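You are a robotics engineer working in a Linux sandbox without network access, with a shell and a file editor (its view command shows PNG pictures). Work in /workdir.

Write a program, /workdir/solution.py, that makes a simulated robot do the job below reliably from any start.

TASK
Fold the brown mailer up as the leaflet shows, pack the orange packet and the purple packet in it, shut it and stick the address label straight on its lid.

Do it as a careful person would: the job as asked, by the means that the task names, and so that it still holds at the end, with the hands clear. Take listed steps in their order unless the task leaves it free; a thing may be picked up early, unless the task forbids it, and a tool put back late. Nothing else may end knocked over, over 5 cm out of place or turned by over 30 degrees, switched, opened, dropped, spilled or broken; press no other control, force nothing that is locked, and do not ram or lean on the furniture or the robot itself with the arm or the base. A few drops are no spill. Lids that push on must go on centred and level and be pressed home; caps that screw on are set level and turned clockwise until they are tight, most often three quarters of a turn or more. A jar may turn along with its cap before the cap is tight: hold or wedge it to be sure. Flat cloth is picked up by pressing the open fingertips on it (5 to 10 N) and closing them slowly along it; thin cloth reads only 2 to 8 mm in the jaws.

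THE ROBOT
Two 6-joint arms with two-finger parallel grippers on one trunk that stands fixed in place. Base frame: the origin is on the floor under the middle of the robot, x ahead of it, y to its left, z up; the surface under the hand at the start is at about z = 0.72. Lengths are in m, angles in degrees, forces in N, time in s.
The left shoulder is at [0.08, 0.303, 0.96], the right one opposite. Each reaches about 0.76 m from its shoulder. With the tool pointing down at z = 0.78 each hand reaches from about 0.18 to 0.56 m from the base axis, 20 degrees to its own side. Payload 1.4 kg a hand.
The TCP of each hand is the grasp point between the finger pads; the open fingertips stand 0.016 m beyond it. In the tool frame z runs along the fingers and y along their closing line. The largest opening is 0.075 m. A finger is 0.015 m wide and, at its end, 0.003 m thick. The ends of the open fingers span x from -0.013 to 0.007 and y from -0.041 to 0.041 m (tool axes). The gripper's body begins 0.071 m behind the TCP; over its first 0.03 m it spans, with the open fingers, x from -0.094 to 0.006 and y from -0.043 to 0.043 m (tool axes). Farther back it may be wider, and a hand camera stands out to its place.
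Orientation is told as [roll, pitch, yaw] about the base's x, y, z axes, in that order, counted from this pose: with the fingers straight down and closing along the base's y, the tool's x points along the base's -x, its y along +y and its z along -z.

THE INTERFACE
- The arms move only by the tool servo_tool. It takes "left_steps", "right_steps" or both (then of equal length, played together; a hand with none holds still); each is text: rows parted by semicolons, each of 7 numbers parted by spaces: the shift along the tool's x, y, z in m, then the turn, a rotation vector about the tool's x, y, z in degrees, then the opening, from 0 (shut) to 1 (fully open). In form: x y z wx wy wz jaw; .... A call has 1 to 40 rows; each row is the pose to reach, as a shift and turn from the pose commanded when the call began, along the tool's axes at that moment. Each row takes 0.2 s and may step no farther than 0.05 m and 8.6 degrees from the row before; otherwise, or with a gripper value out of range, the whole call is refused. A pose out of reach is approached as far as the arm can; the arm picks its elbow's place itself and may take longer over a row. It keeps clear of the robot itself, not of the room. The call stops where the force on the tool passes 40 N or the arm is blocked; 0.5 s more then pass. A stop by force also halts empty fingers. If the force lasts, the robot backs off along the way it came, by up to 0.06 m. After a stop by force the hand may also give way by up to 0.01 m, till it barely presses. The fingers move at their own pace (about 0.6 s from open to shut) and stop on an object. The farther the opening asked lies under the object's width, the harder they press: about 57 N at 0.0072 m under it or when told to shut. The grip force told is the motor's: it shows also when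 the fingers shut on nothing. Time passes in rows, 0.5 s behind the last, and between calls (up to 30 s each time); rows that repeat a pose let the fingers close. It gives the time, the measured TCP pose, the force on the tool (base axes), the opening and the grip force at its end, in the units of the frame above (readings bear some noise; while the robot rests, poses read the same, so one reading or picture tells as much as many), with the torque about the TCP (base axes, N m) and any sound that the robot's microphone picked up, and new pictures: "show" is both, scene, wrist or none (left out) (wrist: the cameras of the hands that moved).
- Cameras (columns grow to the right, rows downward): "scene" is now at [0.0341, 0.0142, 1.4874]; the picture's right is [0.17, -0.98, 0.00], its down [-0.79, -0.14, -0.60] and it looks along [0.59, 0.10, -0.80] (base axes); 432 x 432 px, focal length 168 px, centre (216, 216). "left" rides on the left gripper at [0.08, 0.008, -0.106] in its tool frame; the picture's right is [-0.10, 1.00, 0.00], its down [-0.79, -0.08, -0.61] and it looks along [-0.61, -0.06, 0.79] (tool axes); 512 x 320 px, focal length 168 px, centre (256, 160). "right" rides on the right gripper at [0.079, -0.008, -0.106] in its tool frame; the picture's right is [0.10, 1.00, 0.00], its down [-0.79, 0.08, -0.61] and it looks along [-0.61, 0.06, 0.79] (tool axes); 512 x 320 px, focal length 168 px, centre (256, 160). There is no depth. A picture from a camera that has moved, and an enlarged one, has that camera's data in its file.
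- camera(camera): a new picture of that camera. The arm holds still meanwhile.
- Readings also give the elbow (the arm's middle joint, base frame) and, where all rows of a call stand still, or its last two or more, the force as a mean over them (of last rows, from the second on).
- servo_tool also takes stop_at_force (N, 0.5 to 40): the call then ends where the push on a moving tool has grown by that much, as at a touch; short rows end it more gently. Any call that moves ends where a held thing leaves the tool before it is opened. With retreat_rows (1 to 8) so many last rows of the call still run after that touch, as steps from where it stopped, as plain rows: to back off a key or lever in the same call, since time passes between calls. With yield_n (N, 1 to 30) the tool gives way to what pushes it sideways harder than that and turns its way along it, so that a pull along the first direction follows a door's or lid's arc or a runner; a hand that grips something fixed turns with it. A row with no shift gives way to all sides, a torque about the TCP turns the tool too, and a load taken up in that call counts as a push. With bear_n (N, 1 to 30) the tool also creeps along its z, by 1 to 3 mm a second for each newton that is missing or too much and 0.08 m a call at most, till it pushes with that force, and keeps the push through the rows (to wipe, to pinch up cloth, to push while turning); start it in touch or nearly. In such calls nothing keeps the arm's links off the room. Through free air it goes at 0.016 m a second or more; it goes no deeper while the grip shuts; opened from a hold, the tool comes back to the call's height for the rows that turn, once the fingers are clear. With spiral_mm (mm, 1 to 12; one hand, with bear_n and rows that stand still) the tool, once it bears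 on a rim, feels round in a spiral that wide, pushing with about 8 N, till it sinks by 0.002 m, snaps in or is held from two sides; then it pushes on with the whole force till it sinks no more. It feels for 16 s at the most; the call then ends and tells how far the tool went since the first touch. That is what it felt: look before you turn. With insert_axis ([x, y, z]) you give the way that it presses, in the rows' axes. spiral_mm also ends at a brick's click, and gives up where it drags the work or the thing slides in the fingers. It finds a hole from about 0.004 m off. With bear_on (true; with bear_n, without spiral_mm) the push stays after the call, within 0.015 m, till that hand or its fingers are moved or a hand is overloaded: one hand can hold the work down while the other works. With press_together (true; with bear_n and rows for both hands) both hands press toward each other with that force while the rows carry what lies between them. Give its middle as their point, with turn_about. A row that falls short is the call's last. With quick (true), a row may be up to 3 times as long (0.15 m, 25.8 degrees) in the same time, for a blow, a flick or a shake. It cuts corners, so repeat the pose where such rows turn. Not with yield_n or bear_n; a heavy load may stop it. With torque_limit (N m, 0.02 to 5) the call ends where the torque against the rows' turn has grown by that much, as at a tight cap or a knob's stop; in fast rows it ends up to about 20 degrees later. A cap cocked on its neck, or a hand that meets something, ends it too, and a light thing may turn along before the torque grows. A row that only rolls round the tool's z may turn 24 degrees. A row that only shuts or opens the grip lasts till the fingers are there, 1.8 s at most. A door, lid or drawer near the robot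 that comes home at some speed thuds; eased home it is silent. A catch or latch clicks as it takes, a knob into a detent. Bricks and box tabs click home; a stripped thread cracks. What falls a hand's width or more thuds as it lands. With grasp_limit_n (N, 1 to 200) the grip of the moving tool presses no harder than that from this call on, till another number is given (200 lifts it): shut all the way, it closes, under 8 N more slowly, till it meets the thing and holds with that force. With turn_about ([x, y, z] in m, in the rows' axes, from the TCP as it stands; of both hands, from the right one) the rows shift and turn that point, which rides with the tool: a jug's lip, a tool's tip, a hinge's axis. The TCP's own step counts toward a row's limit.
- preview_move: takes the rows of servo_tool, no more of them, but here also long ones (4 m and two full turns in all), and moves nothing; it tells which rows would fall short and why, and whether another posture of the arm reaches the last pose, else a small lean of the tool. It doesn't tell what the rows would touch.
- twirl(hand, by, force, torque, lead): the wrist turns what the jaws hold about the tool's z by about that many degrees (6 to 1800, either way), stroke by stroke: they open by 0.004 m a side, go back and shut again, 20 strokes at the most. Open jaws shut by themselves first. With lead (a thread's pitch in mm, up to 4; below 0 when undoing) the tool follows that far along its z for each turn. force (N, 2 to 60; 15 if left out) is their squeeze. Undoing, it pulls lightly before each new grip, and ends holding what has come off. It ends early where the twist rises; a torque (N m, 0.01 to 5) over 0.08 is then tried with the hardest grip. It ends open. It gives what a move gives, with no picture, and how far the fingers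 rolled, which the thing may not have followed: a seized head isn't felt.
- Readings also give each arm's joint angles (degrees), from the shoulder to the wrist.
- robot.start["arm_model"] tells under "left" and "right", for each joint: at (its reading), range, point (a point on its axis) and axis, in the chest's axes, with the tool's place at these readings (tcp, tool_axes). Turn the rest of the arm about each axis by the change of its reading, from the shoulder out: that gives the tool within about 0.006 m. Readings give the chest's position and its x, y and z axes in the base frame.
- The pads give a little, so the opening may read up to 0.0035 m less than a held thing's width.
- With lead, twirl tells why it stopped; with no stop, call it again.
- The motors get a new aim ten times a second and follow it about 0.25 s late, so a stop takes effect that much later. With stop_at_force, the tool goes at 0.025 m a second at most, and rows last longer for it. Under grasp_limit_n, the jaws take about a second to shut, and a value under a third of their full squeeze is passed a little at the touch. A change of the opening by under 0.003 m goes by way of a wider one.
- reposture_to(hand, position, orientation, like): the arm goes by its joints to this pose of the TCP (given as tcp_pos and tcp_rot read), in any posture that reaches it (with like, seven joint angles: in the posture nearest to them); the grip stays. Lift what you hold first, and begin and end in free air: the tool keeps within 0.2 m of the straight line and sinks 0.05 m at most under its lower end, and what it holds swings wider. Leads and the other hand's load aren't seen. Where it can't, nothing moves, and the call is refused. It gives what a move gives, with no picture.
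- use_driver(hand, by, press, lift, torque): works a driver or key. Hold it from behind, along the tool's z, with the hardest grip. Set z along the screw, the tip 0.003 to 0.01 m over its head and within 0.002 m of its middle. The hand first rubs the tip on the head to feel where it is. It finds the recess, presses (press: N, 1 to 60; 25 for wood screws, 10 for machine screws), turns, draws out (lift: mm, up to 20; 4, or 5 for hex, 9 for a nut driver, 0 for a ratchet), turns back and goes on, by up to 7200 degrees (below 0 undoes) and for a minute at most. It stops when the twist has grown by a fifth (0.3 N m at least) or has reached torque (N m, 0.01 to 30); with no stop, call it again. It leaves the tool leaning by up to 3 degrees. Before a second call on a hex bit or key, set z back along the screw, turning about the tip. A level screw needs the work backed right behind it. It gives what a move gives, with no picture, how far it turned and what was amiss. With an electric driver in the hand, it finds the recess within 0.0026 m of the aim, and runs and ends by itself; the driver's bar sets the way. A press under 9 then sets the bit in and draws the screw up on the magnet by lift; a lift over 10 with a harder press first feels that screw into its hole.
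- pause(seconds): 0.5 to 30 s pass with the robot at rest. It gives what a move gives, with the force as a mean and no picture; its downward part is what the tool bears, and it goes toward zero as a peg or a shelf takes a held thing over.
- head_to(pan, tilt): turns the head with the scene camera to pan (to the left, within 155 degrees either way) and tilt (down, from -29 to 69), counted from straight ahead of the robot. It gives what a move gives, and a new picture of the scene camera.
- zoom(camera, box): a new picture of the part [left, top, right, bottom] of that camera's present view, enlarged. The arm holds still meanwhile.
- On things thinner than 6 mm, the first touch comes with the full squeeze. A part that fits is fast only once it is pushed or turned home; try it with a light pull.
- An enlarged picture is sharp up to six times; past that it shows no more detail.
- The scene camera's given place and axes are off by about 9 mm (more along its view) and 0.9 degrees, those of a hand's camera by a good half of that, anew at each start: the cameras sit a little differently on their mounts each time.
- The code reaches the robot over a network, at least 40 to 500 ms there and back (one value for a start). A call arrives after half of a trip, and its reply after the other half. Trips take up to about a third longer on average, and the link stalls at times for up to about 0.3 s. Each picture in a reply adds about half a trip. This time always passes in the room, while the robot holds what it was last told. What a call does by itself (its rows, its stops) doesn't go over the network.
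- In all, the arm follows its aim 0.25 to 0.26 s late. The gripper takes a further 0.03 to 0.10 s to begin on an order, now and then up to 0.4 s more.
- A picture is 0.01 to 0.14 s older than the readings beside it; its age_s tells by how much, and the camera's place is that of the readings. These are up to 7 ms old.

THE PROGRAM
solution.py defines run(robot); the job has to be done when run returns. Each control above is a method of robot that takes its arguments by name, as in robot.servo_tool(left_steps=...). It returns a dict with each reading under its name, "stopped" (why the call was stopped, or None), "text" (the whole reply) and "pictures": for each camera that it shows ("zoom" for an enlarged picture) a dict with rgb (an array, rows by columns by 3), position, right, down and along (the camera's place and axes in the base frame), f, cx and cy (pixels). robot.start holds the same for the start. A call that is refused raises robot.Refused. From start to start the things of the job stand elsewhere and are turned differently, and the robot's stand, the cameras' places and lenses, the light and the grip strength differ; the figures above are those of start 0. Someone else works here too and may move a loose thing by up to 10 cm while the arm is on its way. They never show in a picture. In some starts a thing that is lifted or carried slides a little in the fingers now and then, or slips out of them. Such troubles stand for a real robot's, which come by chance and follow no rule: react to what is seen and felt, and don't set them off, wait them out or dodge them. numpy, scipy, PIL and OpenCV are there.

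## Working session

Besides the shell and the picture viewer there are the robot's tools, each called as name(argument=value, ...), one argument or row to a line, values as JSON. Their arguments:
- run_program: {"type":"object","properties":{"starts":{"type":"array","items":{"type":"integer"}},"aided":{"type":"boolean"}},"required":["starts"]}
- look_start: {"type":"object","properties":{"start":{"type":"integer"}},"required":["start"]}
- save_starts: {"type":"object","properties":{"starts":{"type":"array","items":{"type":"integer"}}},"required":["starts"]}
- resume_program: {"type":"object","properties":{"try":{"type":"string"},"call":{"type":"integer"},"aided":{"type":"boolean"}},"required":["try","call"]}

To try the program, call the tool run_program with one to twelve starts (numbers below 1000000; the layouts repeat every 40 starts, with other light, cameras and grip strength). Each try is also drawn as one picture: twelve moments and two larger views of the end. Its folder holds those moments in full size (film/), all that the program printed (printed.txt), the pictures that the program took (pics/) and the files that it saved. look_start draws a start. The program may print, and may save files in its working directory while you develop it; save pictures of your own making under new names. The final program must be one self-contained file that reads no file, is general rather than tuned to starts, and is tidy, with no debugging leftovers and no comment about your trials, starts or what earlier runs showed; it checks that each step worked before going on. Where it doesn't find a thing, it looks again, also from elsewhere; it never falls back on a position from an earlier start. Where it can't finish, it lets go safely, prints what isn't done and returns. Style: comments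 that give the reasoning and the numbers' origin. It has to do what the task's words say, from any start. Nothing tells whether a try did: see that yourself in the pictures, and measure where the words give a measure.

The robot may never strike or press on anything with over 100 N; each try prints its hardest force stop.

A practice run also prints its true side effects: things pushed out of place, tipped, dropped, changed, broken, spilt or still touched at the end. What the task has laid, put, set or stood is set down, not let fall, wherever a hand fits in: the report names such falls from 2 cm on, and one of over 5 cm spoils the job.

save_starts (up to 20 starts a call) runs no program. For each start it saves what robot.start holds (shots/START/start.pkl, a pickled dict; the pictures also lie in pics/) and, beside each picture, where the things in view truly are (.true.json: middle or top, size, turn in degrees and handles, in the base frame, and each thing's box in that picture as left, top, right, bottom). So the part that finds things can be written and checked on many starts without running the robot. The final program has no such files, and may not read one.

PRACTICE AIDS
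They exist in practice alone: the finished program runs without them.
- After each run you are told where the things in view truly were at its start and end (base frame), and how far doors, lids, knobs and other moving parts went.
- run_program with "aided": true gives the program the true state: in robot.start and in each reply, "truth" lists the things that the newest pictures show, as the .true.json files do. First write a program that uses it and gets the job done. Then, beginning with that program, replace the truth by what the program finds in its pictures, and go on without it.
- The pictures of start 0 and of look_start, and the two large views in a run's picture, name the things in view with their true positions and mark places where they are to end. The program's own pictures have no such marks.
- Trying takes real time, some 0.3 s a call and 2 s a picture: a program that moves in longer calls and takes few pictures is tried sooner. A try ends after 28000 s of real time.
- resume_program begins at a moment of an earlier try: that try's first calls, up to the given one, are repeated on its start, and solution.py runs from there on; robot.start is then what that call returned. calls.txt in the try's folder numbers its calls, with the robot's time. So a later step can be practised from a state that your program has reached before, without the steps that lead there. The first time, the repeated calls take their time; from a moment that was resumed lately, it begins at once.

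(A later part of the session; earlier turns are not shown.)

run_program(
  starts=[0],
  aided=true,
)

```text
start 0: the program ran to its end; ended at 1 s after 9 calls; force stops 0; side effects: none; picture: runs/003_start0/film.png
truly, at the start (base frame, m): brown mailer middle [0.425, 0.105, 0.721], turned -138.0 degrees; orange packet middle [0.396, 0.525, 0.728], turned -61.0 degrees; brown mailer inside top [0.428, 0.102, 0.723], turned -138.0 degrees; purple packet middle [0.382, 0.354, 0.728], turned 18.0 degrees; address label middle [0.372, -0.267, 0.795], turned -81.0 degrees; brown mailer left front ear middle [0.449, 0.232, 0.721], turned to -0.0 degrees (shut 90.0, open 0.0); label feeder middle [0.42, -0.26, 0.757], turned -81.0 degrees; side guide middle [0.35, -0.51, 0.728], turned -90.0 degrees; die spring middle [0.26, -0.534, 0.73], turned -90.0 degrees; side guide middle [0.35, -0.56, 0.728], turned -90.0 degrees; brown mailer front wall middle [0.372, 0.164, 0.721], turned to 0.0 degrees (shut 90.0, open 0.0); brown mailer left wall top middle [0.531, 0.199, 0.721], turned to 0.0 degrees (shut 90.0, open 0.0); feed block middle [0.455, -0.525, 0.738], turned -90.0 degrees; brown mailer left inner wall middle [0.553, 0.219, 0.721], turned to 0.0 degrees (shut 90.0, open 0.0); brown mailer left outer wall middle [0.508, 0.178, 0.721], turned to -0.0 degrees (shut 90.0, open 0.0); die spring middle [0.26, -0.586, 0.73], turned -90.0 degrees
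truly, at the end (base frame, m): brown mailer middle [0.425, 0.105, 0.721], turned -138.0 degrees; orange packet middle [0.396, 0.525, 0.728], turned -61.0 degrees; brown mailer inside top [0.428, 0.102, 0.723], turned -138.0 degrees; purple packet middle [0.382, 0.354, 0.728], turned 18.0 degrees; address label middle [0.372, -0.267, 0.795], turned -81.0 degrees; brown mailer left front ear middle [0.449, 0.232, 0.721], turned to -0.0 degrees (shut 90.0, open 0.0); label feeder middle [0.42, -0.26, 0.757], turned -81.0 degrees; side guide middle [0.35, -0.51, 0.728], turned -90.0 degrees; die spring middle [0.26, -0.534, 0.73], turned -90.0 degrees; side guide middle [0.35, -0.56, 0.728], turned -90.0 degrees; brown mailer front wall middle [0.372, 0.164, 0.721], turned to 0.0 degrees (shut 90.0, open 0.0); feed block middle [0.455, -0.525, 0.738], turned -90.0 degrees; brown mailer left wall top middle [0.531, 0.199, 0.721], turned to 0.0 degrees (shut 90.0, open 0.0); brown mailer left inner wall middle [0.553, 0.219, 0.721], turned to 0.0 degrees (shut 90.0, open 0.0); brown mailer left outer wall middle [0.508, 0.178, 0.721], turned to -0.0 degrees (shut 90.0, open 0.0); die spring middle [0.26, -0.586, 0.73], turned -90.0 degrees
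truly, parts that move: brown mailer left front ear turns from 90 (shut) to 0 (open) degrees: -0 at the start, -0 to -0 on the way, -0 at the end; brown mailer front wall turns from 90 (shut) to 0 (open) degrees: 0 at the start, 0 to 0 on the way, 0 at the end; brown mailer left wall top turns from 90 (shut) to 0 (open) degrees: 0 at the start, 0 to 0 on the way, 0 at the end; brown mailer left inner wall turns from 90 (shut) to 0 (open) degrees: 0 at the start, 0 to 0 on the way, 0 at the end; brown mailer left outer wall turns from 90 (shut) to 0 (open) degrees: -0 at the start, -0 to -0 on the way, -0 at the end
, 0.105, 0.721], "size": [0.166, 0.105, 0.003], "yaw": -138.0, "tilt": 0, "foot_top_z": [0.72, 0.723]}, {"name": "orange packet", "centre": [0.396, 0.525, 0.728], "size": [0.092, 0.048, 0.016], "yaw": -61.0, "tilt": 0, "foot_top_z": [0.72, 0.736]}, {"name": "brown mailer inside", "top": [0.428, 0.102, 0.723], "size": [0.122, 0.078], "yaw": -138.0}, {"name": "purple packet", "centre": [0.382, 0.354, 0.728], "size": [0.092, 0.048, 0.016], "yaw": 18.0, "tilt": 0, "foot_top_z": [0.72, 0.736]}, {"name": "address label", "centre": [0.372, -0.267, 0.795], "size": [0.06, 0.07, 0.0], "yaw": -81.0, "tilt": 0, "foot_top_z": [0.795, 0.796]}, {"name": "brown mailer left front ear", "centre": [0.449, 0.232, 0.721], "handles": [[0.465, 0.24, 0.721]], "moves": "turns", "axis": [0.66, -0.75, 0.0], "pivot": [0.431, 0.218, 0.721], "now": -0.0, "shut_open": [90.0, 0.0]}, {"name": "label feeder", "centre": [0.42, -0.26, 0.757], "size": [0.12, 0.118, 0.075], "yaw": -81.0, "tilt": 0, "foot_top_z": [0.72, 0.795]}, {"name": "side guide", "centre": [0.35, -0.51, 0.728], "size": [0.012, 0.046, 0.016], "yaw": -90.0, "tilt": 0, "foot_top_z": [0.72, 0.736]}, {"name": "die spring", "centre":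 [0.26, -0.534, 0.73], "size": [0.015, 0.015, 0.02], "yaw": -90.0, "tilt": 0, "foot_top_z": [0.72, 0.74]}, {"name": "side guide", "centre": [0.35, -0.56, 0.728], "size": [0.012, 0.046, 0.016], "yaw": -90.0, "tilt": 0, "foot_top_z": [0.72, 0.736]}, {"name": "brown mailer front wall", "centre": [0.372, 0.164, 0.721], "moves": "turns", "axis": [0.75, 0.66, 0.0], "pivot": [0.39, 0.144, 0.721], "now": 0.0, "shut_open": [90.0, 0.0]}, {"name": "feed block", "centre": [0.455, -0.525, 0.738], "size": [0.058, 0.056, 0.036], "yaw": -90.0, "tilt": 0, "foot_top_z": [0.72, 0.756]}, {"name": "brown mailer left wall top", "centre": [0.531, 0.199, 0.721], "moves": "turns", "axis": [0.66, -0.75, 0.0], "pivot": [0.528, 0.197, 0.721], "now": 0.0, "shut_open": [90.0, 0.0]}, {"name": "brown mailer left inner wall", "centre": [0.553, 0.219, 0.721], "handles": [[0.568, 0.232, 0.721]], "moves": "turns", "axis": [0.66, -0.75, 0.0], "pivot": [0.533, 0.201, 0.721], "now": 0.0, "shut_open": [90.0, 0.0]}, {"name": "brown mailer left outer wall", "centre": [0.508, 0.178, 0.721], "moves": "turns", "axis": [0.66, -0.75, 0.0], "pivot": [0.487, 0.16, 0.721], "now": -0.0, "shut_open": [90.0, 0.0]}, {"name": "die spring", "centre": [0.26, -0.586, 0.73], "size": [0.015, 0.015, 0.02], "yaw": -90.0, "tilt": 0, "foot_top_z": [0.72, 0.74]}]
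```

```bash
cd /workdir; ls -R runs/003_start0; cut -c1-400 runs/003_start0/printed.txt | head -30; cat runs/003_start0/calls.txt
```

```text
runs/003_start0:
calls.txt
film
film.png
pics
printed.txt
solution.py

runs/003_start0/film:
00_0s.png
01_0s.png
02_0s.png
03_0s.png
04_0s.png
05_0s.png
06_1s.png
07_1s.png
08_1s.png
09_1s.png
10_1s.png
11_1s.png

runs/003_start0/pics:
000_left.json
000_left.png
000_right.json
000_right.png
000_scene.json
000_scene.png
001_zoom.json
001_zoom.png
002_zoom.json
002_zoom.png
003_zoom.json
003_zoom.png
004_zoom.json
004_zoom.png
005_zoom.json
005_zoom.png
006_zoom.json
006_zoom.png
007_zoom.json
007_zoom.png
008_zoom.json
008_zoom.png
009_zoom.json
009_zoom.png
[{"name": "brown mailer", "centre": [0.425, 0.105, 0.721], "size": [0.166, 0.105, 0.003], "yaw": -138.0, "tilt": 0, "foot_top_z": [0.72, 0.723]}, {"name": "orange packet", "centre": [0.396, 0.525, 0.728], "size": [0.092, 0.048, 0.016], "yaw": -61.0, "tilt": 0, "foot_top_z": [0.72, 0.736]}, {"name": "brown mailer inside", "top": [0.428, 0.102, 0.723], "size": [0.122, 0.078], "yaw": -138.0}, {"name"
5.02 times; it has an f, cx and cy of its own
{'position': array([0.0341, 0.0143, 1.4874]), 'right': array([ 0.1747, -0.9846,  0.    ]), 'down': array([-0.7905, -0.1402, -0.5962]), 'along': array([ 0.5871,  0.1041, -0.8028]), 'f': 842.3, 'cx': 231.1, 'cy': 381.8, 'age_s': 0.025} (432, 432, 3)
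[{"name": "brown mailer", "centre": [0.425, 0.105, 0.721], "size": [0.166, 0.105, 0.003], "yaw": -138.0, "tilt": 0, "foot_top_z": [0.72, 0.723]}, {"name": "orange packet", "centre": [0.396, 0.525, 0.728], "size": [0.092, 0.048, 0.016], "yaw": -61.0, "tilt": 0, "foot_top_z": [0.72, 0.736]}, {"name": "brown mailer inside", "top": [0.428, 0.102, 0.723], "size": [0.122, 0.078], "yaw": -138.0}, {"name"
9.60 times; it has an f, cx and cy of its own
{'position': array([0.0341, 0.0142, 1.4874]), 'right': array([ 0.1747, -0.9846,  0.    ]), 'down': array([-0.7905, -0.1403, -0.5962]), 'along': array([ 0.5871,  0.1042, -0.8028]), 'f': 1609.8, 'cx': 441.6, 'cy': 681.6, 'age_s': 0.042} (432, 432, 3)
[{"name": "brown mailer", "centre": [0.425, 0.105, 0.721], "size": [0.166, 0.105, 0.003], "yaw": -138.0, "tilt": 0, "foot_top_z": [0.72, 0.723]}, {"name": "orange packet", "centre": [0.396, 0.525, 0.728], "size": [0.092, 0.048, 0.016], "yaw": -61.0, "tilt": 0, "foot_top_z": [0.72, 0.736]}, {"name": "brown mailer inside", "top": [0.428, 0.102, 0.723], "size": [0.122, 0.078], "yaw": -138.0}, {"name"
8.64 times; it has an f, cx and cy of its own
{'position': array([0.0341, 0.0142, 1.4874]), 'right': array([ 0.1747, -0.9846,  0.    ]), 'down': array([-0.7905, -0.1402, -0.5962]), 'along': array([ 0.5871,  0.1042, -0.8028]), 'f': 1448.8, 'cx': 95.0, 'cy': 613.4, 'age_s': 0.025} (432, 432, 3)
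[{"name": "brown mailer", "centre": [0.425, 0.105, 0.721], "size": [0.166, 0.105, 0.003], "yaw": -138.0, "tilt": 0, "foot_top_z": [0.72, 0.723]}, {"name": "orange packet", "centre": [0.396, 0.525, 0.728], "size": [0.092, 0.048, 0.016], "yaw": -61.0, "tilt": 0, "foot_top_z": [0.72, 0.736]}, {"name": "brown mailer inside", "top": [0.428, 0.102, 0.723], "size": [0.122, 0.078], "yaw": -138.0}, {"name"
9.60 times; it has an f, cx and cy of its own
{'position': array([0.0341, 0.0142, 1.4874]), 'right': array([ 0.1747, -0.9846,  0.    ]), 'down': array([-0.7905, -0.1402, -0.5962]), 'along': array([ 0.5871,  0.1042, -0.8028]), 'f': 1609.8, 'cx': 441.6, 'cy': 408.0, 'age_s': 0.029} (432, 432, 3)
[{"name": "brown mailer", "centre": [0.425, 0.105, 0.721], "size": [0.166, 0.105, 0.003], "yaw": -138.0, "tilt": 0, "foot_top_z": [0.72, 0.723]}, {"name": "orange packet", "centre": [0.396, 0.525, 0.728], "size": [0.092, 0.048, 0.016], "yaw": -61.0, "tilt": 0, "foot_top_z": [0.72, 0.736]}, {"name": "brown mailer inside", "top": [0.428, 0.102, 0.723], "size": [0.122, 0.078], "yaw": -138.0}, {"name"
8.64 times; it has an f, cx and cy of its own
{'position': array([0.0341, 0.0142, 1.4874]), 'right': array([ 0.1747, -0.9846,  0.    ]), 'down': array([-0.7905, -0.1402, -0.5962]), 'along': array([ 0.5871,  0.1041, -0.8028]), 'f': 1448.8, 'cx': 112.3, 'cy': 371.5, 'age_s': 0.033} (432, 432, 3)
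[{"name": "brown mailer", "centre": [0.425, 0.105, 0.721], "size": [0.166, 0.105, 0.003], "yaw": -138.0, "tilt": 0, "foot_top_z": [0.72, 0.723]}, {"name": "orange packet", "centre": [0.396, 0.525, 0.728], "size": [0.092, 0.048, 0.016], "yaw": -61.0, "tilt": 0, "foot_top_z": [0.72, 0.736]}, {"name": "brown mailer inside", "top": [0.428, 0.102, 0.723], "size": [0.122, 0.078], "yaw": -138.0}, {"name"
4.91 times; it has an f, cx and cy of its own
{'position': array([0.0341, 0.0142, 1.4874]), 'right': array([ 0.1747, -0.9846,  0.    ]), 'down': array([-0.7905, -0.1402, -0.5962]), 'along': array([ 0.5871,  0.1041, -0.8028]), 'f': 823.2, 'cx': 176.7, 'cy': 73.6, 'age_s': 0.026} (432, 432, 3)
[{"name": "brown mailer", "centre": [0.425, 0.105, 0.721], "size": [0.166, 0.105, 0.003], "yaw": -138.0, "tilt": 0, "foot_top_z": [0.72, 0.723]}, {"name": "orange packet", "centre": [0.396, 0.525, 0.728], "size": [0.092, 0.048, 0.016], "yaw": -61.0, "tilt": 0, "foot_top_z": [0.72, 0.736]}, {"name": "brown mailer inside", "top": [0.428, 0.102, 0.723], "size": [0.122, 0.078], "yaw": -138.0}, {"name"
8.31 times; it has an f, cx and cy of its own
{'position': array([0.0341, 0.0142, 1.4874]), 'right': array([ 0.1747, -0.9846,  0.    ]), 'down': array([-0.7905, -0.1402, -0.5962]), 'along': array([ 0.5871,  0.1041, -0.8028]), 'f': 1393.1, 'cx': -432.0, 'cy': -116.3, 'age_s': 0.02} (432, 432, 3)
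[{"name": "brown mailer", "centre": [0.425, 0.105, 0.721], "size": [0.166, 0.105, 0.003], "yaw": -138.0, "tilt": 0, "foot_top_z": [0.72, 0.723]}, {"name": "orange packet", "centre": [0.396, 0.525, 0.728], "size": [0.092, 0.048, 0.016], "yaw": -61.0, "tilt": 0, "foot_top_z": [0.72, 0.736]}, {"name": "brown mailer inside", "top": [0.428, 0.102, 0.723], "size": [0.122, 0.078], "yaw": -138.0}, {"name"
[{"name": "brown mailer", "centre": [0.425, 0.105, 0.721], "size": [0.166, 0.105, 0.003], "yaw": -138.0, "tilt": 0, "foot_top_z": [0.72, 0.723]}, {"name": "orange packet", "centre": [0.396, 0.525, 0.728], "size": [0.092, 0.048, 0.016], "yaw": -61.0, "tilt": 0, "foot_top_z": [0.72, 0.736]}, {"name": "brown mailer inside", "top": [0.428, 0.102, 0.723], "size": [0.122, 0.078], "yaw": -138.0}, {"name"
[{"name": "brown mailer", "centre": [0.425, 0.105, 0.721], "size": [0.166, 0.105, 0.003], "yaw": -138.0, "tilt": 0, "foot_top_z": [0.72, 0.723]}, {"name": "orange packet", "centre": [0.396, 0.525, 0.728], "size": [0.092, 0.048, 0.016], "yaw": -61.0, "tilt": 0, "foot_top_z": [0.72, 0.736]}, {"name": "brown mailer inside", "top": [0.428, 0.102, 0.723], "size": [0.122, 0.078], "yaw": -138.0}, {"name"
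1 0.1 s zoom
2 0.2 s zoom
3 0.4 s zoom
4 0.6 s zoom
5 0.7 s zoom
6 0.9 s zoom
7 1.0 s zoom
8 1.2 s zoom
9 1.4 s zoom
```

```bash
cd /workdir; mkdir -p tools; cat > tools/mont.py <<'E'
import sys
from PIL import Image
out=sys.argv[1]; cols=int(sys.argv[2]); sc=float(sys.argv[3]); fs=sys.argv[4:]
ims=[Image.open(f).convert('RGB') for f in fs]
ims=[i.resize((int(i.width*sc),int(i.height*sc)),Image.LANCZOS) for i in ims]
w=max(i.width for i in ims);h=max(i.height for i in ims)
rows=(len(ims)+cols-1)//cols
M=Image.new('RGB',(w*cols,h*rows))
for k,i in enumerate(ims): M.paste(i,((k%cols)*w,(k//cols)*h))
M.save(out)
E
P=runs/003_start0/pics; python3 tools/mont.py /tmp/m.png 2 1.6 $P/00[2-5]_zoom.png;  python3 tools/mont.py /tmp/m2.png 2 1.5 $P/00[6-9]_zoom.png
```

```text
(no output)
```

View /tmp/m.png

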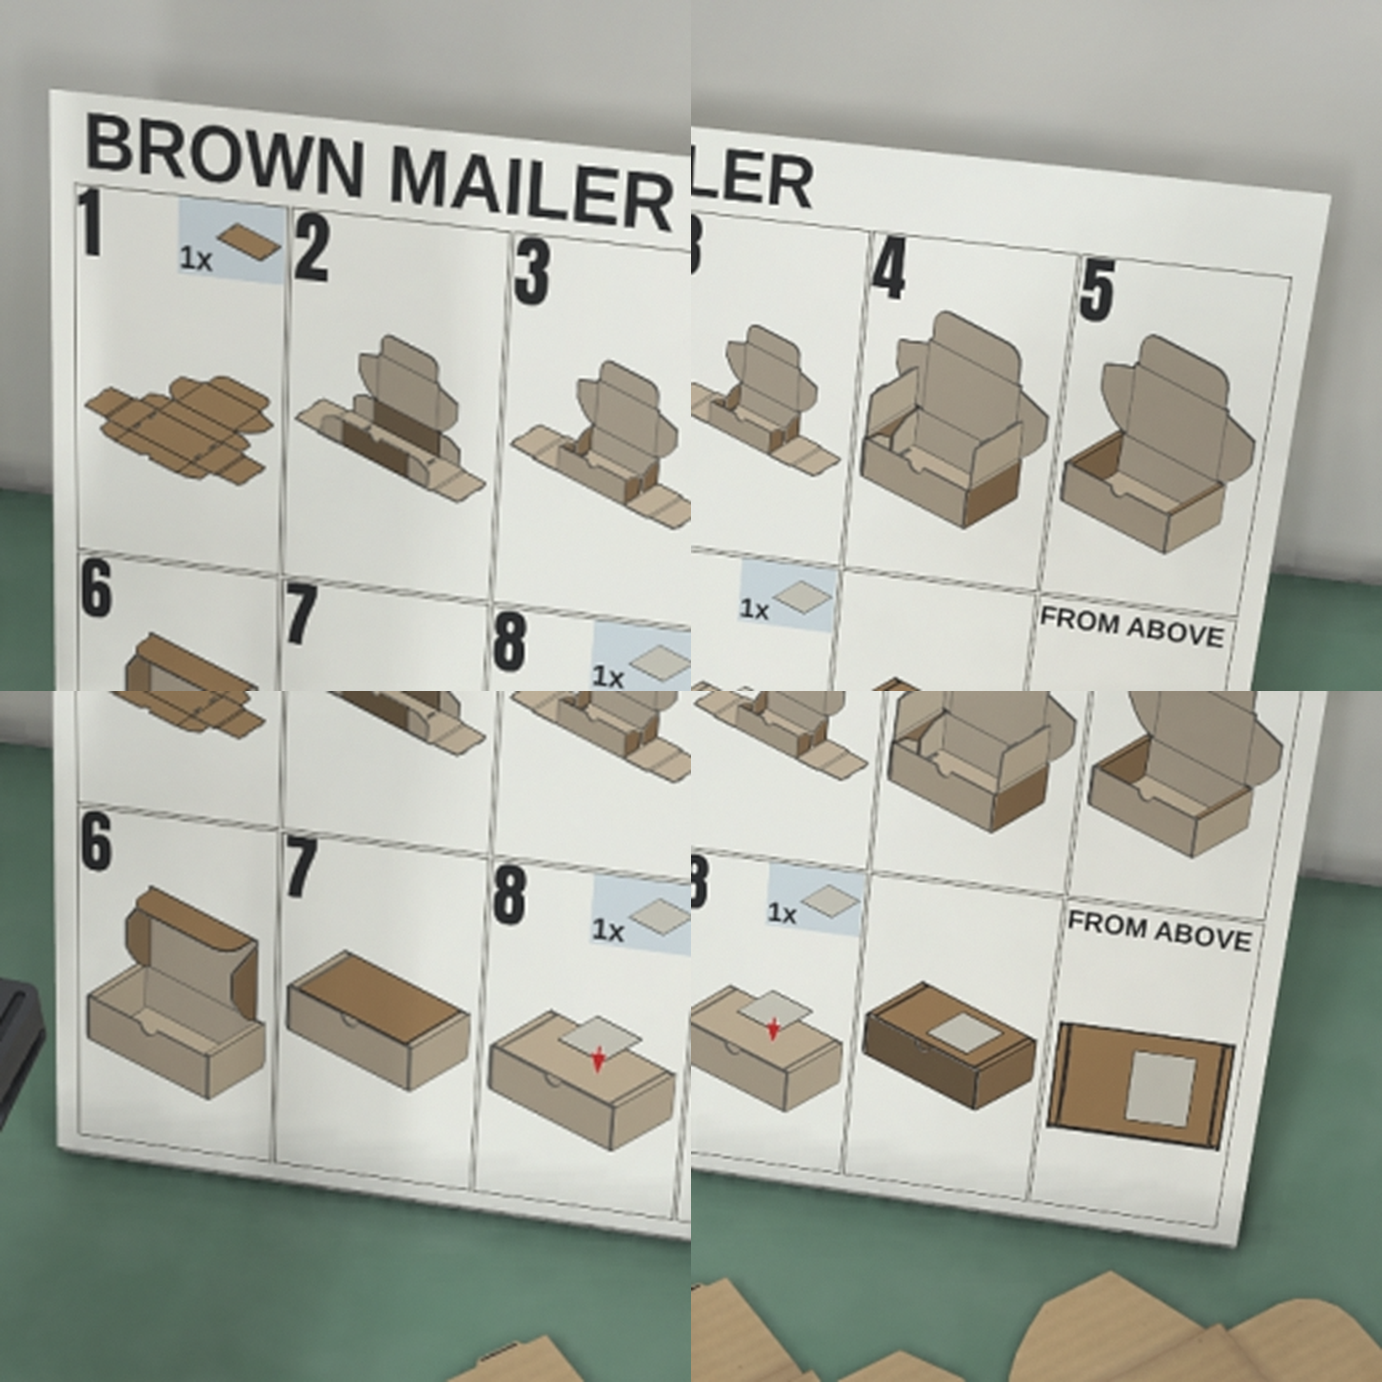

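View /tmp/m2.png

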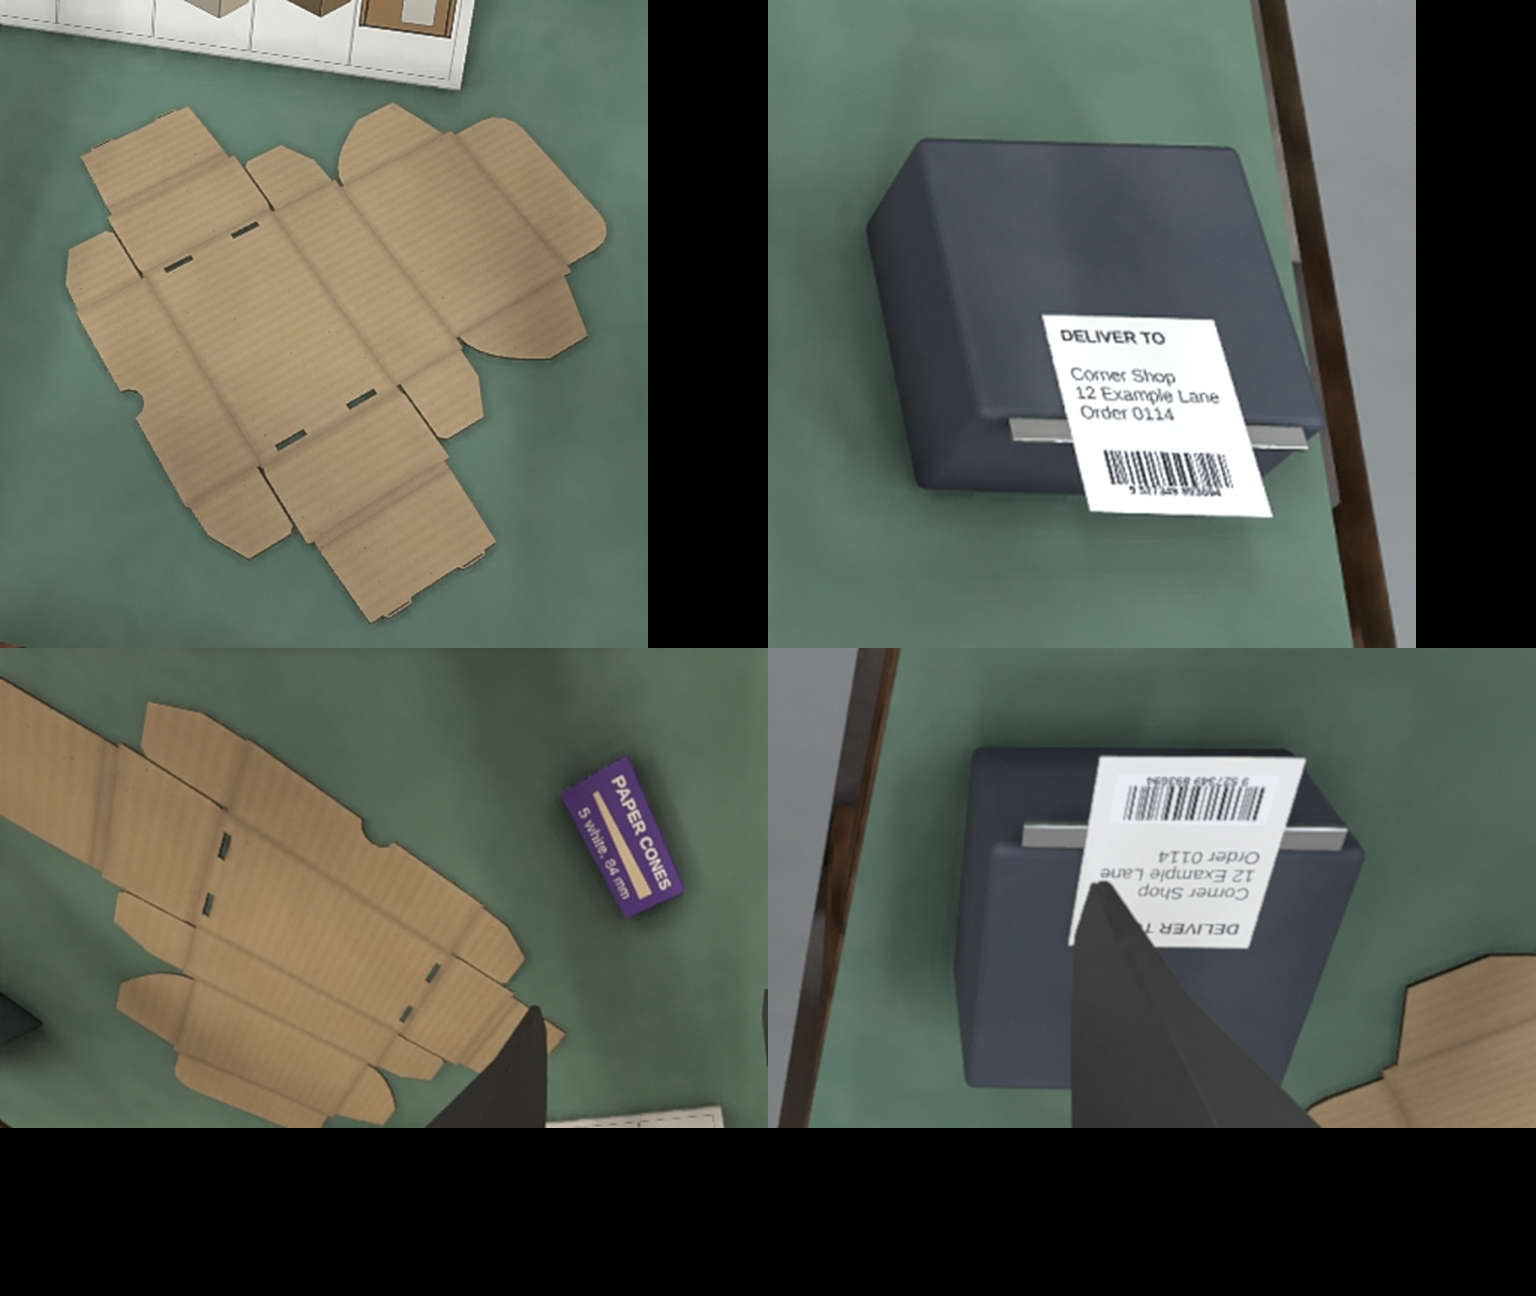

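View /workdir/runs/003_start0/film.png

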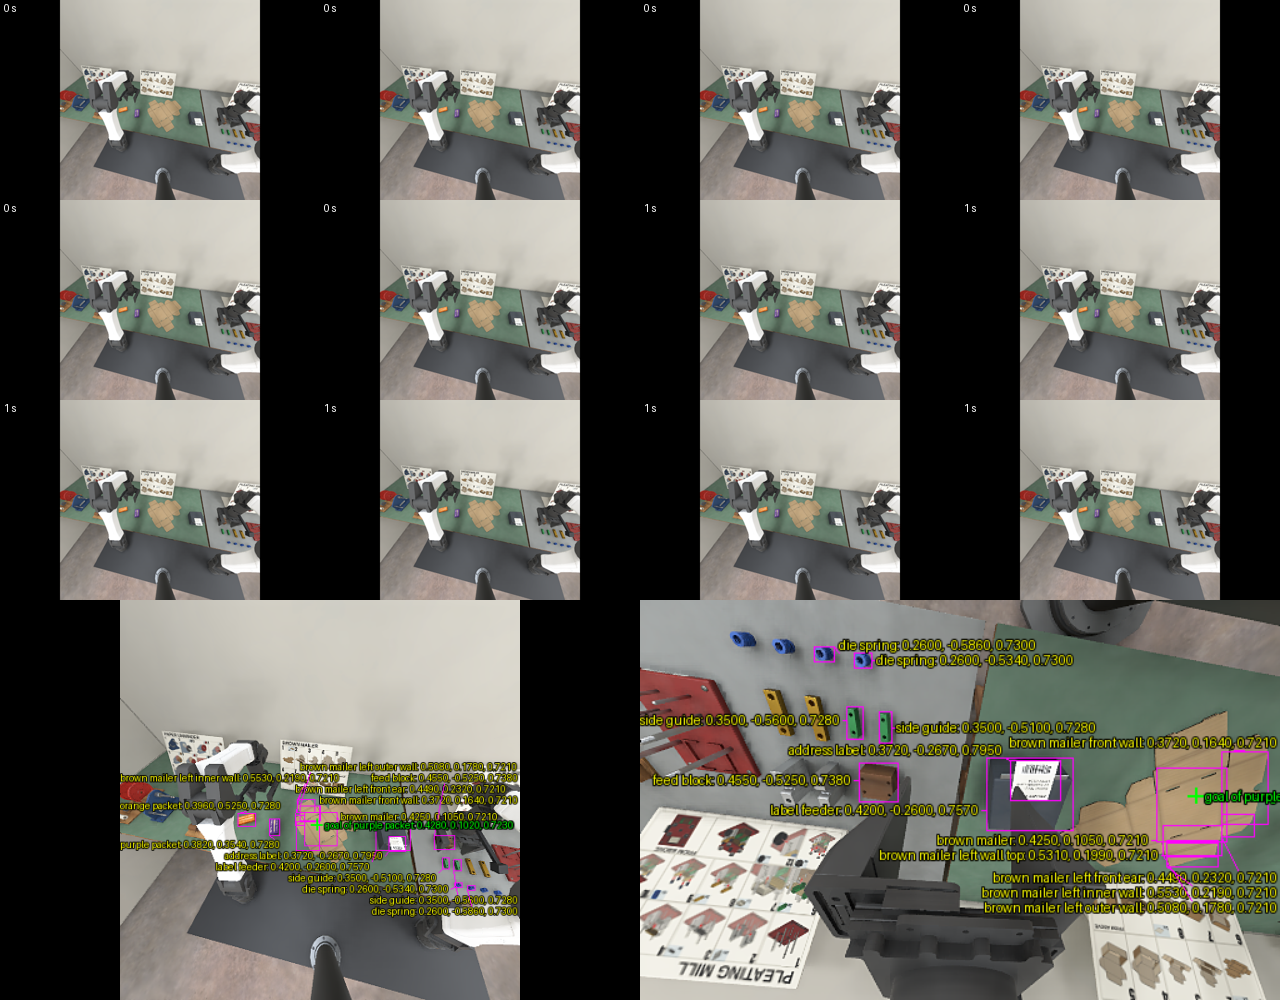

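```bash
cd /workdir; cat > /tmp/a.py <<'E'
import json,pickle,numpy as np,collections
D=collections.defaultdict(list)
for s in range(40):
    T={}
    for c in ['scene','left','right']:
        for t in json.load(open(f'shots/{s}/pics/000_{c}.true.json'))['things']: T[t['name']]=t
    m=T['brown mailer'];a=np.radians(m['yaw']);R=np.array([[np.cos(a),-np.sin(a),0],[np.sin(a),np.cos(a),0],[0,0,1]])
    for n,t in T.items():
        if n.startswith('brown mailer '):
            for k in('centre','pivot','top'):
                if k in t: D[n,k].append(R.T@(np.array(t[k])-m['centre']))
            if 'handles' in t: D[n,'h'].append(R.T@(np.array(t['handles'][0])-m['centre']))
            if 'axis' in t: D[n,'axis'].append(R.T@np.array(t['axis'])/1000);D[n,'so'].append(np.array(t['shut_open']+[t['now']])/1000)
    if 'label feeder' in T:
        m=T['label feeder'];a=np.radians(m['yaw']);R=np.array([[np.cos(a),-np.sin(a),0],[np.sin(a),np.cos(a),0],[0,0,1]])
        D['label','c'].append(R.T@(np.array(T['address label']['centre'])-m['centre']))
    d=pickle.load(open(f'shots/{s}/start.pkl','rb'))
    if s<14: print(s,[ (v['f']) for v in d['pictures'].values()], d['left_tcp_pos'],d['right_tcp_pos'],d['left_tcp_rot'],d['pictures']['scene']['position'])
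for k,v in D.items(): print(k,len(v),np.round(np.mean(v,0)*1000,1),np.round(np.std(v,0)*1000,1))
E
python3 /tmp/a.py
```

```text
0 [167.7, 167.7, 167.7] [0.3956, 0.3661, 0.9361] [0.3042, -0.3803, 0.959] [0.4, -0.2, -0.3] [0.0341 0.0142 1.4874]
1 [187.4, 167.7, 167.7] [0.2601, 0.4638, 0.9859] [0.2945, -0.1571, 0.9892] [0.6, 0.1, 0.2] [ 0.0379 -0.0105  1.4914]
2 [212.3, 167.7, 167.7] [0.3665, 0.1472, 0.9362] [0.3154, -0.1104, 0.9362] [-0.5, -0.2, -0.3] [ 0.0245 -0.0092  1.4767]
3 [222.1, 167.7, 167.7] [0.371, 0.4562, 0.9357] [0.3095, -0.2456, 1.0157] [0.6, -0.1, 0.2] [ 0.0309 -0.0074  1.4771]
4 [222.7, 167.7, 167.7] [0.2513, 0.592, 0.9366] [0.2703, -0.0385, 0.936] [0.6, 0.1, 0.3] [0.0213 0.0092 1.4739]
5 [183.4, 167.7, 167.7] [0.3288, 0.2181, 1.0012] [0.3208, -0.0931, 0.936] [-0.3, 0.0, -0.2] [0.0265 0.0026 1.478 ]
6 [203.6, 167.7, 167.7] [0.3304, 0.2186, 0.967] [0.3225, -0.0853, 0.9362] [0.2, -0.4, -0.2] [0.0262 0.0097 1.4782]
7 [218.3, 167.7, 167.7] [0.3708, 0.1357, 0.9359] [0.3747, -0.2226, 0.936] [-0.4, -0.2, -0.4] [ 0.0275 -0.0077  1.4722]
8 [185.9, 167.7, 167.7] [0.3565, 0.2435, 0.982] [0.2724, -0.0313, 0.9359] [0.2, -0.3, -0.3] [0.0291 0.0055 1.4807]
9 [178.4, 167.7, 167.7] [0.3093, 0.2455, 1.0264] [0.2721, -0.0305, 0.9837] [-0.4, -0.2, -0.2] [0.0266 0.0033 1.4782]
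10 [178.5, 167.7, 167.7] [0.3494, 0.2469, 0.9358] [0.3191, -0.0987, 0.936] [-0.4, -0.1, -0.2] [ 0.0349 -0.0044  1.487 ]
11 [201.4, 167.7, 167.7] [0.3243, 0.2839, 1.0239] [0.2731, -0.0058, 0.9363] [0.3, -0.2, -0.3] [0.0232 0.0077 1.4754]
12 [202.6, 167.7, 167.7] [0.3112, 0.1246, 1.0079] [0.3704, -0.1375, 0.936] [0.1, -0.4, -0.4] [ 0.0256 -0.0025  1.4772]
13 [221.1, 167.7, 167.7] [0.3754, 0.2395, 0.9367] [0.3156, -0.1091, 0.985] [0.3, 0.2, -0.4] [2.3300e-02 6.0000e-04 1.4751e+00]
('brown mailer inside', 'top') 40 [0.  3.9 2. ] [0.4 0.4 0. ]
('brown mailer left front ear', 'centre') 26 [-102.7  -78.6    0. ] [0.5 0.7 0. ]
('brown mailer left front ear', 'pivot') 26 [-79.8 -80.6   0. ] [0.5 0.6 0. ]
('brown mailer left front ear', 'h') 26 [-120.3  -74.6    0. ] [0.4 0.8 0. ]
('brown mailer left front ear', 'axis') 26 [-0.  1.  0.] [0. 0. 0.]
('brown mailer left front ear', 'so') 26 [90.  0.  0.] [0. 0. 0.]
('brown mailer front wall', 'centre') 27 [  0.  -79.7   0. ] [0.5 0.4 0. ]
('brown mailer front wall', 'pivot') 27 [  0.  -52.5   0. ] [0.3 0.4 0. ]
('brown mailer front wall', 'axis') 27 [-1. -0.  0.] [0. 0. 0.]
('brown mailer front wall', 'so') 27 [90.  0.  0.] [0. 0. 0.]
('brown mailer left wall top', 'centre') 29 [-141.9   -0.     0. ] [0.4 0.8 0. ]
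('brown mailer left wall top', 'pivot') 29 [-1.382e+02  1.000e-01  0.000e+00] [0.4 0.9 0. ]
('brown mailer left wall top', 'axis') 29 [-0.  1.  0.] [0. 0. 0.]
('brown mailer left wall top', 'so') 29 [90.  0.  0.] [0. 0. 0.]
('brown mailer left inner wall', 'centre') 30 [-1.721e+02  1.000e-01  0.000e+00] [0.3 0.9 0. ]
('brown mailer left inner wall', 'pivot') 30 [-145.1   -0.     0. ] [0.3 0.7 0. ]
('brown mailer left inner wall', 'h') 30 [-191.4    0.     0. ] [0.4 1.  0. ]
('brown mailer left inner wall', 'axis') 30 [-0.  1.  0.] [0. 0. 0.]
('brown mailer left inner wall', 'so') 30 [90.  0.  0.] [0. 0. 0.]
('brown mailer left outer wall', 'centre') 30 [-111.2   -0.     0. ] [0.4 0.8 0. ]
('brown mailer left outer wall', 'pivot') 30 [-83.2   0.    0. ] [0.4 0.5 0. ]
('brown mailer left outer wall', 'axis') 30 [-0.  1.  0.] [0. 0. 0.]
('brown mailer left outer wall', 'so') 30 [90.  0.  0.] [0. 0. 0.]
('label', 'c') 10 [ -0.1 -48.2  38. ] [0.4 0.3 0. ]
('brown mailer right front ear', 'centre') 23 [102.8 -78.6   0. ] [0.5 0.6 0. ]
('brown mailer right front ear', 'pivot') 23 [ 79.9 -80.8   0. ] [0.6 0.5 0. ]
('brown mailer right front ear', 'h') 23 [120.5 -74.8   0. ] [0.5 0.7 0. ]
('brown mailer right front ear', 'axis') 23 [ 0. -1.  0.] [0. 0. 0.]
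('brown mailer right front ear', 'so') 23 [90.  0.  0.] [0. 0. 0.]
('brown mailer right wall top', 'centre') 26 [141.9   0.    0. ] [0.4 0.7 0. ]
('brown mailer right wall top', 'pivot') 26 [1.382e+02 1.000e-01 0.000e+00] [0.3 0.8 0. ]
('brown mailer right wall top', 'axis') 26 [ 0. -1.  0.] [0. 0. 0.]
('brown mailer right wall top', 'so') 26 [90.  0.  0.] [0. 0. 0.]
('brown mailer right outer wall', 'centre') 29 [111.1   0.    0. ] [0.4 0.7 0. ]
('brown mailer right outer wall', 'pivot') 29 [83.3 -0.1  0. ] [0.5 0.5 0. ]
('brown mailer right outer wall', 'axis') 29 [ 0. -1.  0.] [0. 0. 0.]
('brown mailer right outer wall', 'so') 29 [90.  0.  0.] [0. 0. 0.]
('brown mailer right inner wall', 'centre') 25 [172.1  -0.    0. ] [0.3 0.9 0. ]
('brown mailer right inner wall', 'pivot') 25 [1.451e+02 1.000e-01 0.000e+00] [0.3 0.9 0. ]
('brown mailer right inner wall', 'h') 25 [191.4   0.    0. ] [0.4 1.  0. ]
('brown mailer right inner wall', 'axis') 25 [ 0. -1.  0.] [0. 0. 0.]
('brown mailer right inner wall', 'so') 25 [90.  0.  0.] [0. 0. 0.]
('brown mailer right back ear', 'centre') 28 [102.9  78.5   0. ] [0.5 0.6 0. ]
('brown mailer right back ear', 'pivot') 28 [80.  80.7  0. ] [0.5 0.6 0. ]
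('brown mailer right back ear', 'h') 28 [120.4  74.7   0. ] [0.6 0.7 0. ]
('brown mailer right back ear', 'axis') 28 [ 0. -1.  0.] [0. 0. 0.]
('brown mailer right back ear', 'so') 28 [90.  0.  0.] [0. 0. 0.]
('brown mailer back wall', 'centre') 25 [-0.1 80.2  0. ] [0.5 0.4 0. ]
('brown mailer back wall', 'pivot') 25 [-0.1 52.5  0. ] [0.5 0.5 0. ]
('brown mailer back wall', 'axis') 25 [1. 0. 0.] [0. 0. 0.]
('brown mailer back wall', 'so') 25 [90.  0.  0.] [0. 0. 0.]
('brown mailer left back ear', 'centre') 21 [-102.7   78.6    0. ] [0.5 0.6 0. ]
('brown mailer left back ear', 'pivot') 21 [-79.8  80.8   0. ] [0.5 0.6 0. ]
('brown mailer left back ear', 'h') 21 [-120.3   74.8    0. ] [0.5 0.6 0. ]
('brown mailer left back ear', 'axis') 21 [-0.  1.  0.] [0. 0. 0.]
('brown mailer left back ear', 'so') 21 [90.  0.  0.] [0. 0. 0.]
('brown mailer right lid wing', 'centre') 16 [ 92. 159.   0.] [0.6 0.6 0. ]
('brown mailer right lid wing', 'pivot') 16 [ 72.2 156.6   0. ] [0.7 0.5 0. ]
('brown mailer right lid wing', 'h') 16 [110.1 169.8   0. ] [0.7 0.6 0. ]
('brown mailer right lid wing', 'axis') 16 [ 0. -1.  0.] [0. 0. 0.]
('brown mailer right lid wing', 'so') 16 [90.  0.  0.] [0. 0. 0.]
('brown mailer tuck flap', 'centre') 11 [ -0.3 232.9   0. ] [1.3 0.4 0. ]
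('brown mailer tuck flap', 'pivot') 11 [ -0.3 209.2   0. ] [1.  0.5 0. ]
('brown mailer tuck flap', 'h') 11 [ -0.4 249.1   0. ] [1.2 0.4 0. ]
('brown mailer tuck flap', 'axis') 11 [1. 0. 0.] [0. 0. 0.]
('brown mailer tuck flap', 'so') 11 [90.  0.  0.] [0. 0. 0.]
('brown mailer lid', 'centre') 12 [ -0.  158.4   0. ] [0.6 0.3 0. ]
('brown mailer lid', 'pivot') 12 [ -0.  107.2   0. ] [0.6 0.4 0. ]
('brown mailer lid', 'axis') 12 [1. 0. 0.] [0. 0. 0.]
('brown mailer lid', 'so') 12 [90.  0.  0.] [0. 0. 0.]
('brown mailer left lid wing', 'centre') 16 [-92.  159.1   0. ] [0.8 0.7 0. ]
('brown mailer left lid wing', 'pivot') 16 [-71.8 156.8   0. ] [0.9 0.6 0. ]
('brown mailer left lid wing', 'h') 16 [-110.  170.    0.] [0.9 0.8 0. ]
('brown mailer left lid wing', 'axis') 16 [-0.  1.  0.] [0. 0. 0.]
('brown mailer left lid wing', 'so') 16 [90.  0.  0.] [0. 0. 0.]
```

View /tmp/all1.png

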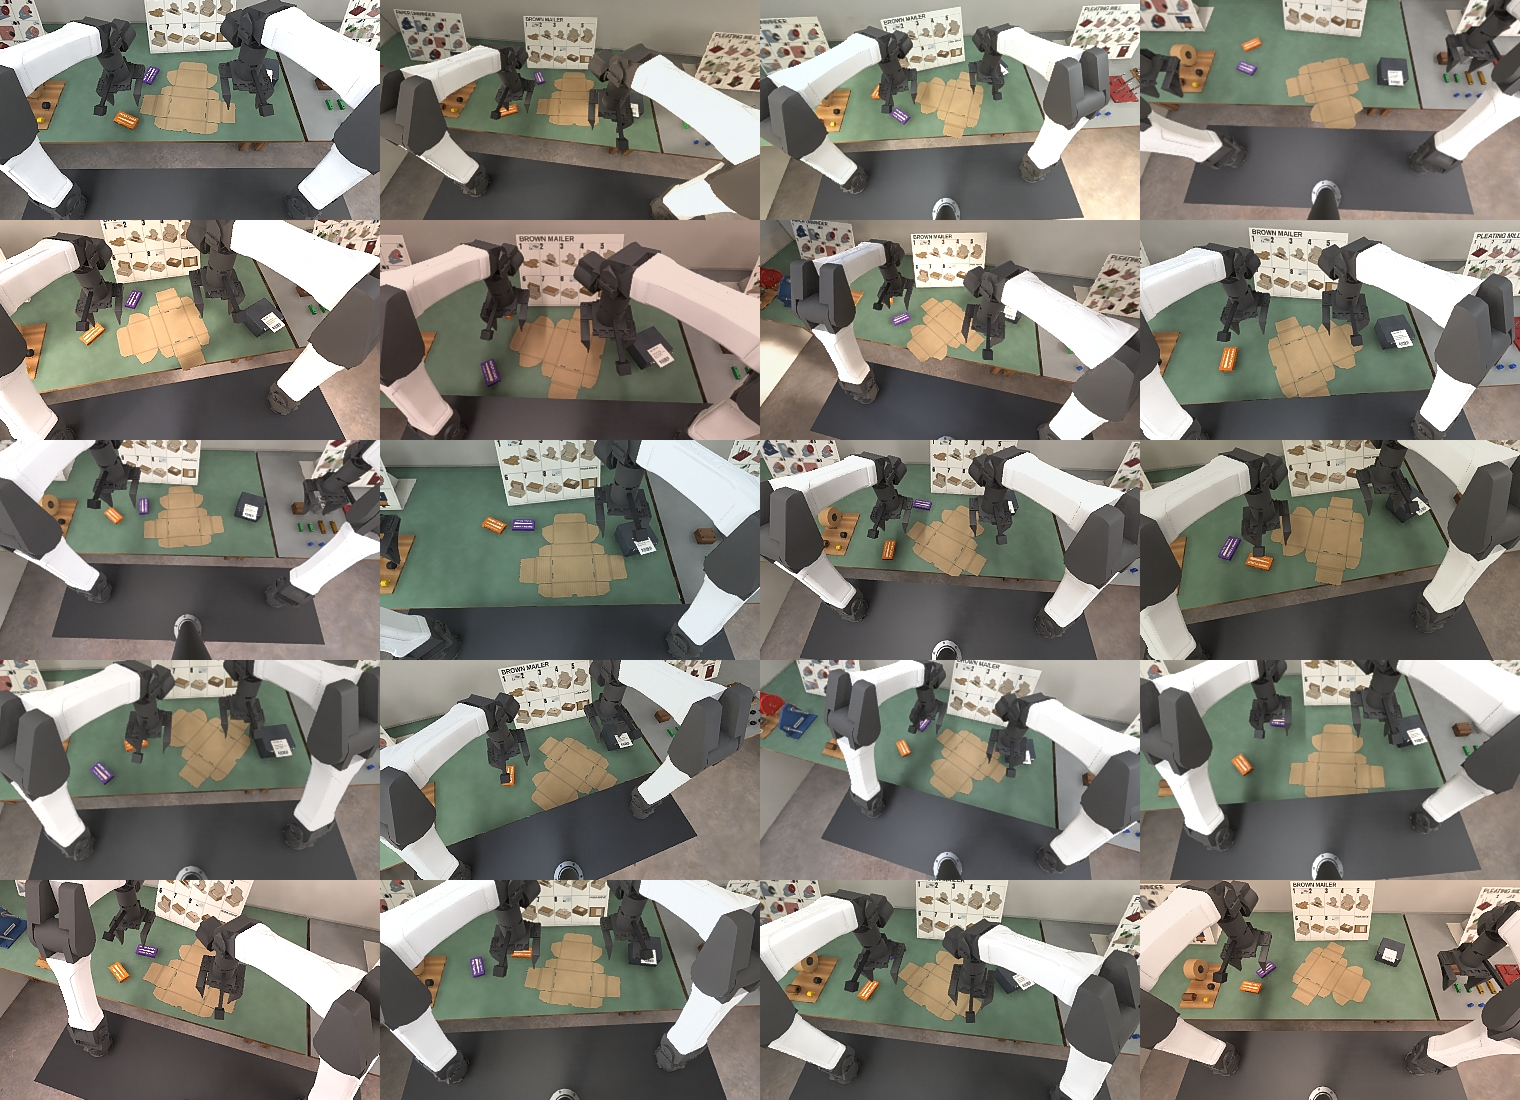

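```bash
cd /workdir; cat > /tmp/a.py <<'E'
import json,pickle,numpy as np,cv2
from scipy.spatial.transform import Rotation as Ro
np.set_printoptions(precision=4,suppress=True,linewidth=150)
# zero-config model
for s in [0,1,2,3]:
  d=pickle.load(open(f'shots/{s}/start.pkl','rb'))
  for h in('left','right'):
    m=d['arm_model'][h]
    P=np.array(m['point']);A=np.array(m['axis']);q=np.radians(m['at']);tcp=np.array(m['tcp']);T=np.array(m['tool_axes'])
    ref=np.radians([0,0,0,90,0,90,0])
    for j in range(7):
        if np.linalg.norm(A[j])<.5: continue
        R=Ro.from_rotvec(A[j]/np.linalg.norm(A[j])*(ref[j]-q[j])).as_matrix()
        p=P[j].copy()
        for k in range(j+1,7): P[k]=p+R@(P[k]-p);A[k]=R@A[k]
        tcp=p+R@(tcp-p);T=(R@T.T).T
    if s<1: print(h);print(np.c_[P,A])
    print(tcp,T.ravel())
E
python3 /tmp/a.py
cat > /tmp/b.py <<'E'
import json,numpy as np,cv2
j=json.load(open('runs/003_start0/pics/006_zoom.json'));im=cv2.imread('runs/003_start0/pics/006_zoom.png')
a=np.radians(-138.4);R=np.array([[np.cos(a),-np.sin(a),0],[np.sin(a),np.cos(a),0],[0,0,1]]);c=np.array([.425,.105,.723])
S=3000
u,v=np.meshgrid(np.arange(1440),np.arange(1260))
X=np.stack([u/S-.24,.28-v/S,0*u],-1)@R.T+c-j['position']
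z=X@j['along'];px=j['cx']+j['f']*(X@j['right'])/z-.5;py=j['cy']+j['f']*(X@j['down'])/z-.5
o=cv2.remap(im,px.astype('f4'),py.astype('f4'),cv2.INTER_CUBIC)
cv2.imwrite('/tmp/rect.png',o)
E
python3 /tmp/b.py
```

```text
left
[[ 0.06    0.3    -0.0409  0.      0.     -1.    ]
 [ 0.08    0.3     0.      0.      1.      0.    ]
 [ 0.08    0.3     0.      0.      0.      0.    ]
 [ 0.0799  0.3     0.264   0.      1.      0.    ]
 [ 0.325   0.3     0.324   0.      1.      0.    ]
 [ 0.399   0.3     0.3635 -0.0001  0.      1.    ]
 [ 0.4343  0.3     0.324  -1.      0.0001 -0.    ]]
[0.5653 0.3    0.28  ] [ 0.0001 -0.     -1.      0.0001  1.     -0.0001  1.     -0.0001  0.    ]
right
[[ 0.06   -0.3    -0.0409  0.      0.      1.    ]
 [ 0.08   -0.2999  0.      0.      1.      0.    ]
 [ 0.08   -0.2999  0.      0.      0.      0.    ]
 [ 0.08   -0.3     0.264   0.      1.      0.    ]
 [ 0.325  -0.3     0.324   0.      1.      0.    ]
 [ 0.399  -0.3     0.3635 -0.      0.     -1.    ]
 [ 0.4343 -0.3     0.3239  1.     -0.      0.    ]]
[ 0.5653 -0.3001  0.28  ] [-0.     -0.0001 -1.     -0.      1.     -0.      1.     -0.      0.    ]
[0.5653 0.3001 0.28  ] [-0.0001 -0.     -1.     -0.      1.      0.      1.      0.     -0.0002]
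[ 0.5653 -0.3     0.28  ] [-0.0001  0.0001 -1.     -0.0001  1.      0.0001  1.      0.0001 -0.    ]
[0.5653 0.3    0.2799] [-0. -0. -1.  0.  1. -0.  1. -0.  0.]
[ 0.5653 -0.3     0.2799] [-0.0001 -0.     -1.     -0.      1.     -0.      1.      0.     -0.    ]
[0.5653 0.3    0.2801] [ 0.0001  0.0001 -1.     -0.0001  1.     -0.      1.      0.0001  0.0001]
[ 0.5653 -0.3     0.28  ] [-0.0001  0.0002 -1.      0.      1.      0.0002  1.     -0.     -0.0001]
```

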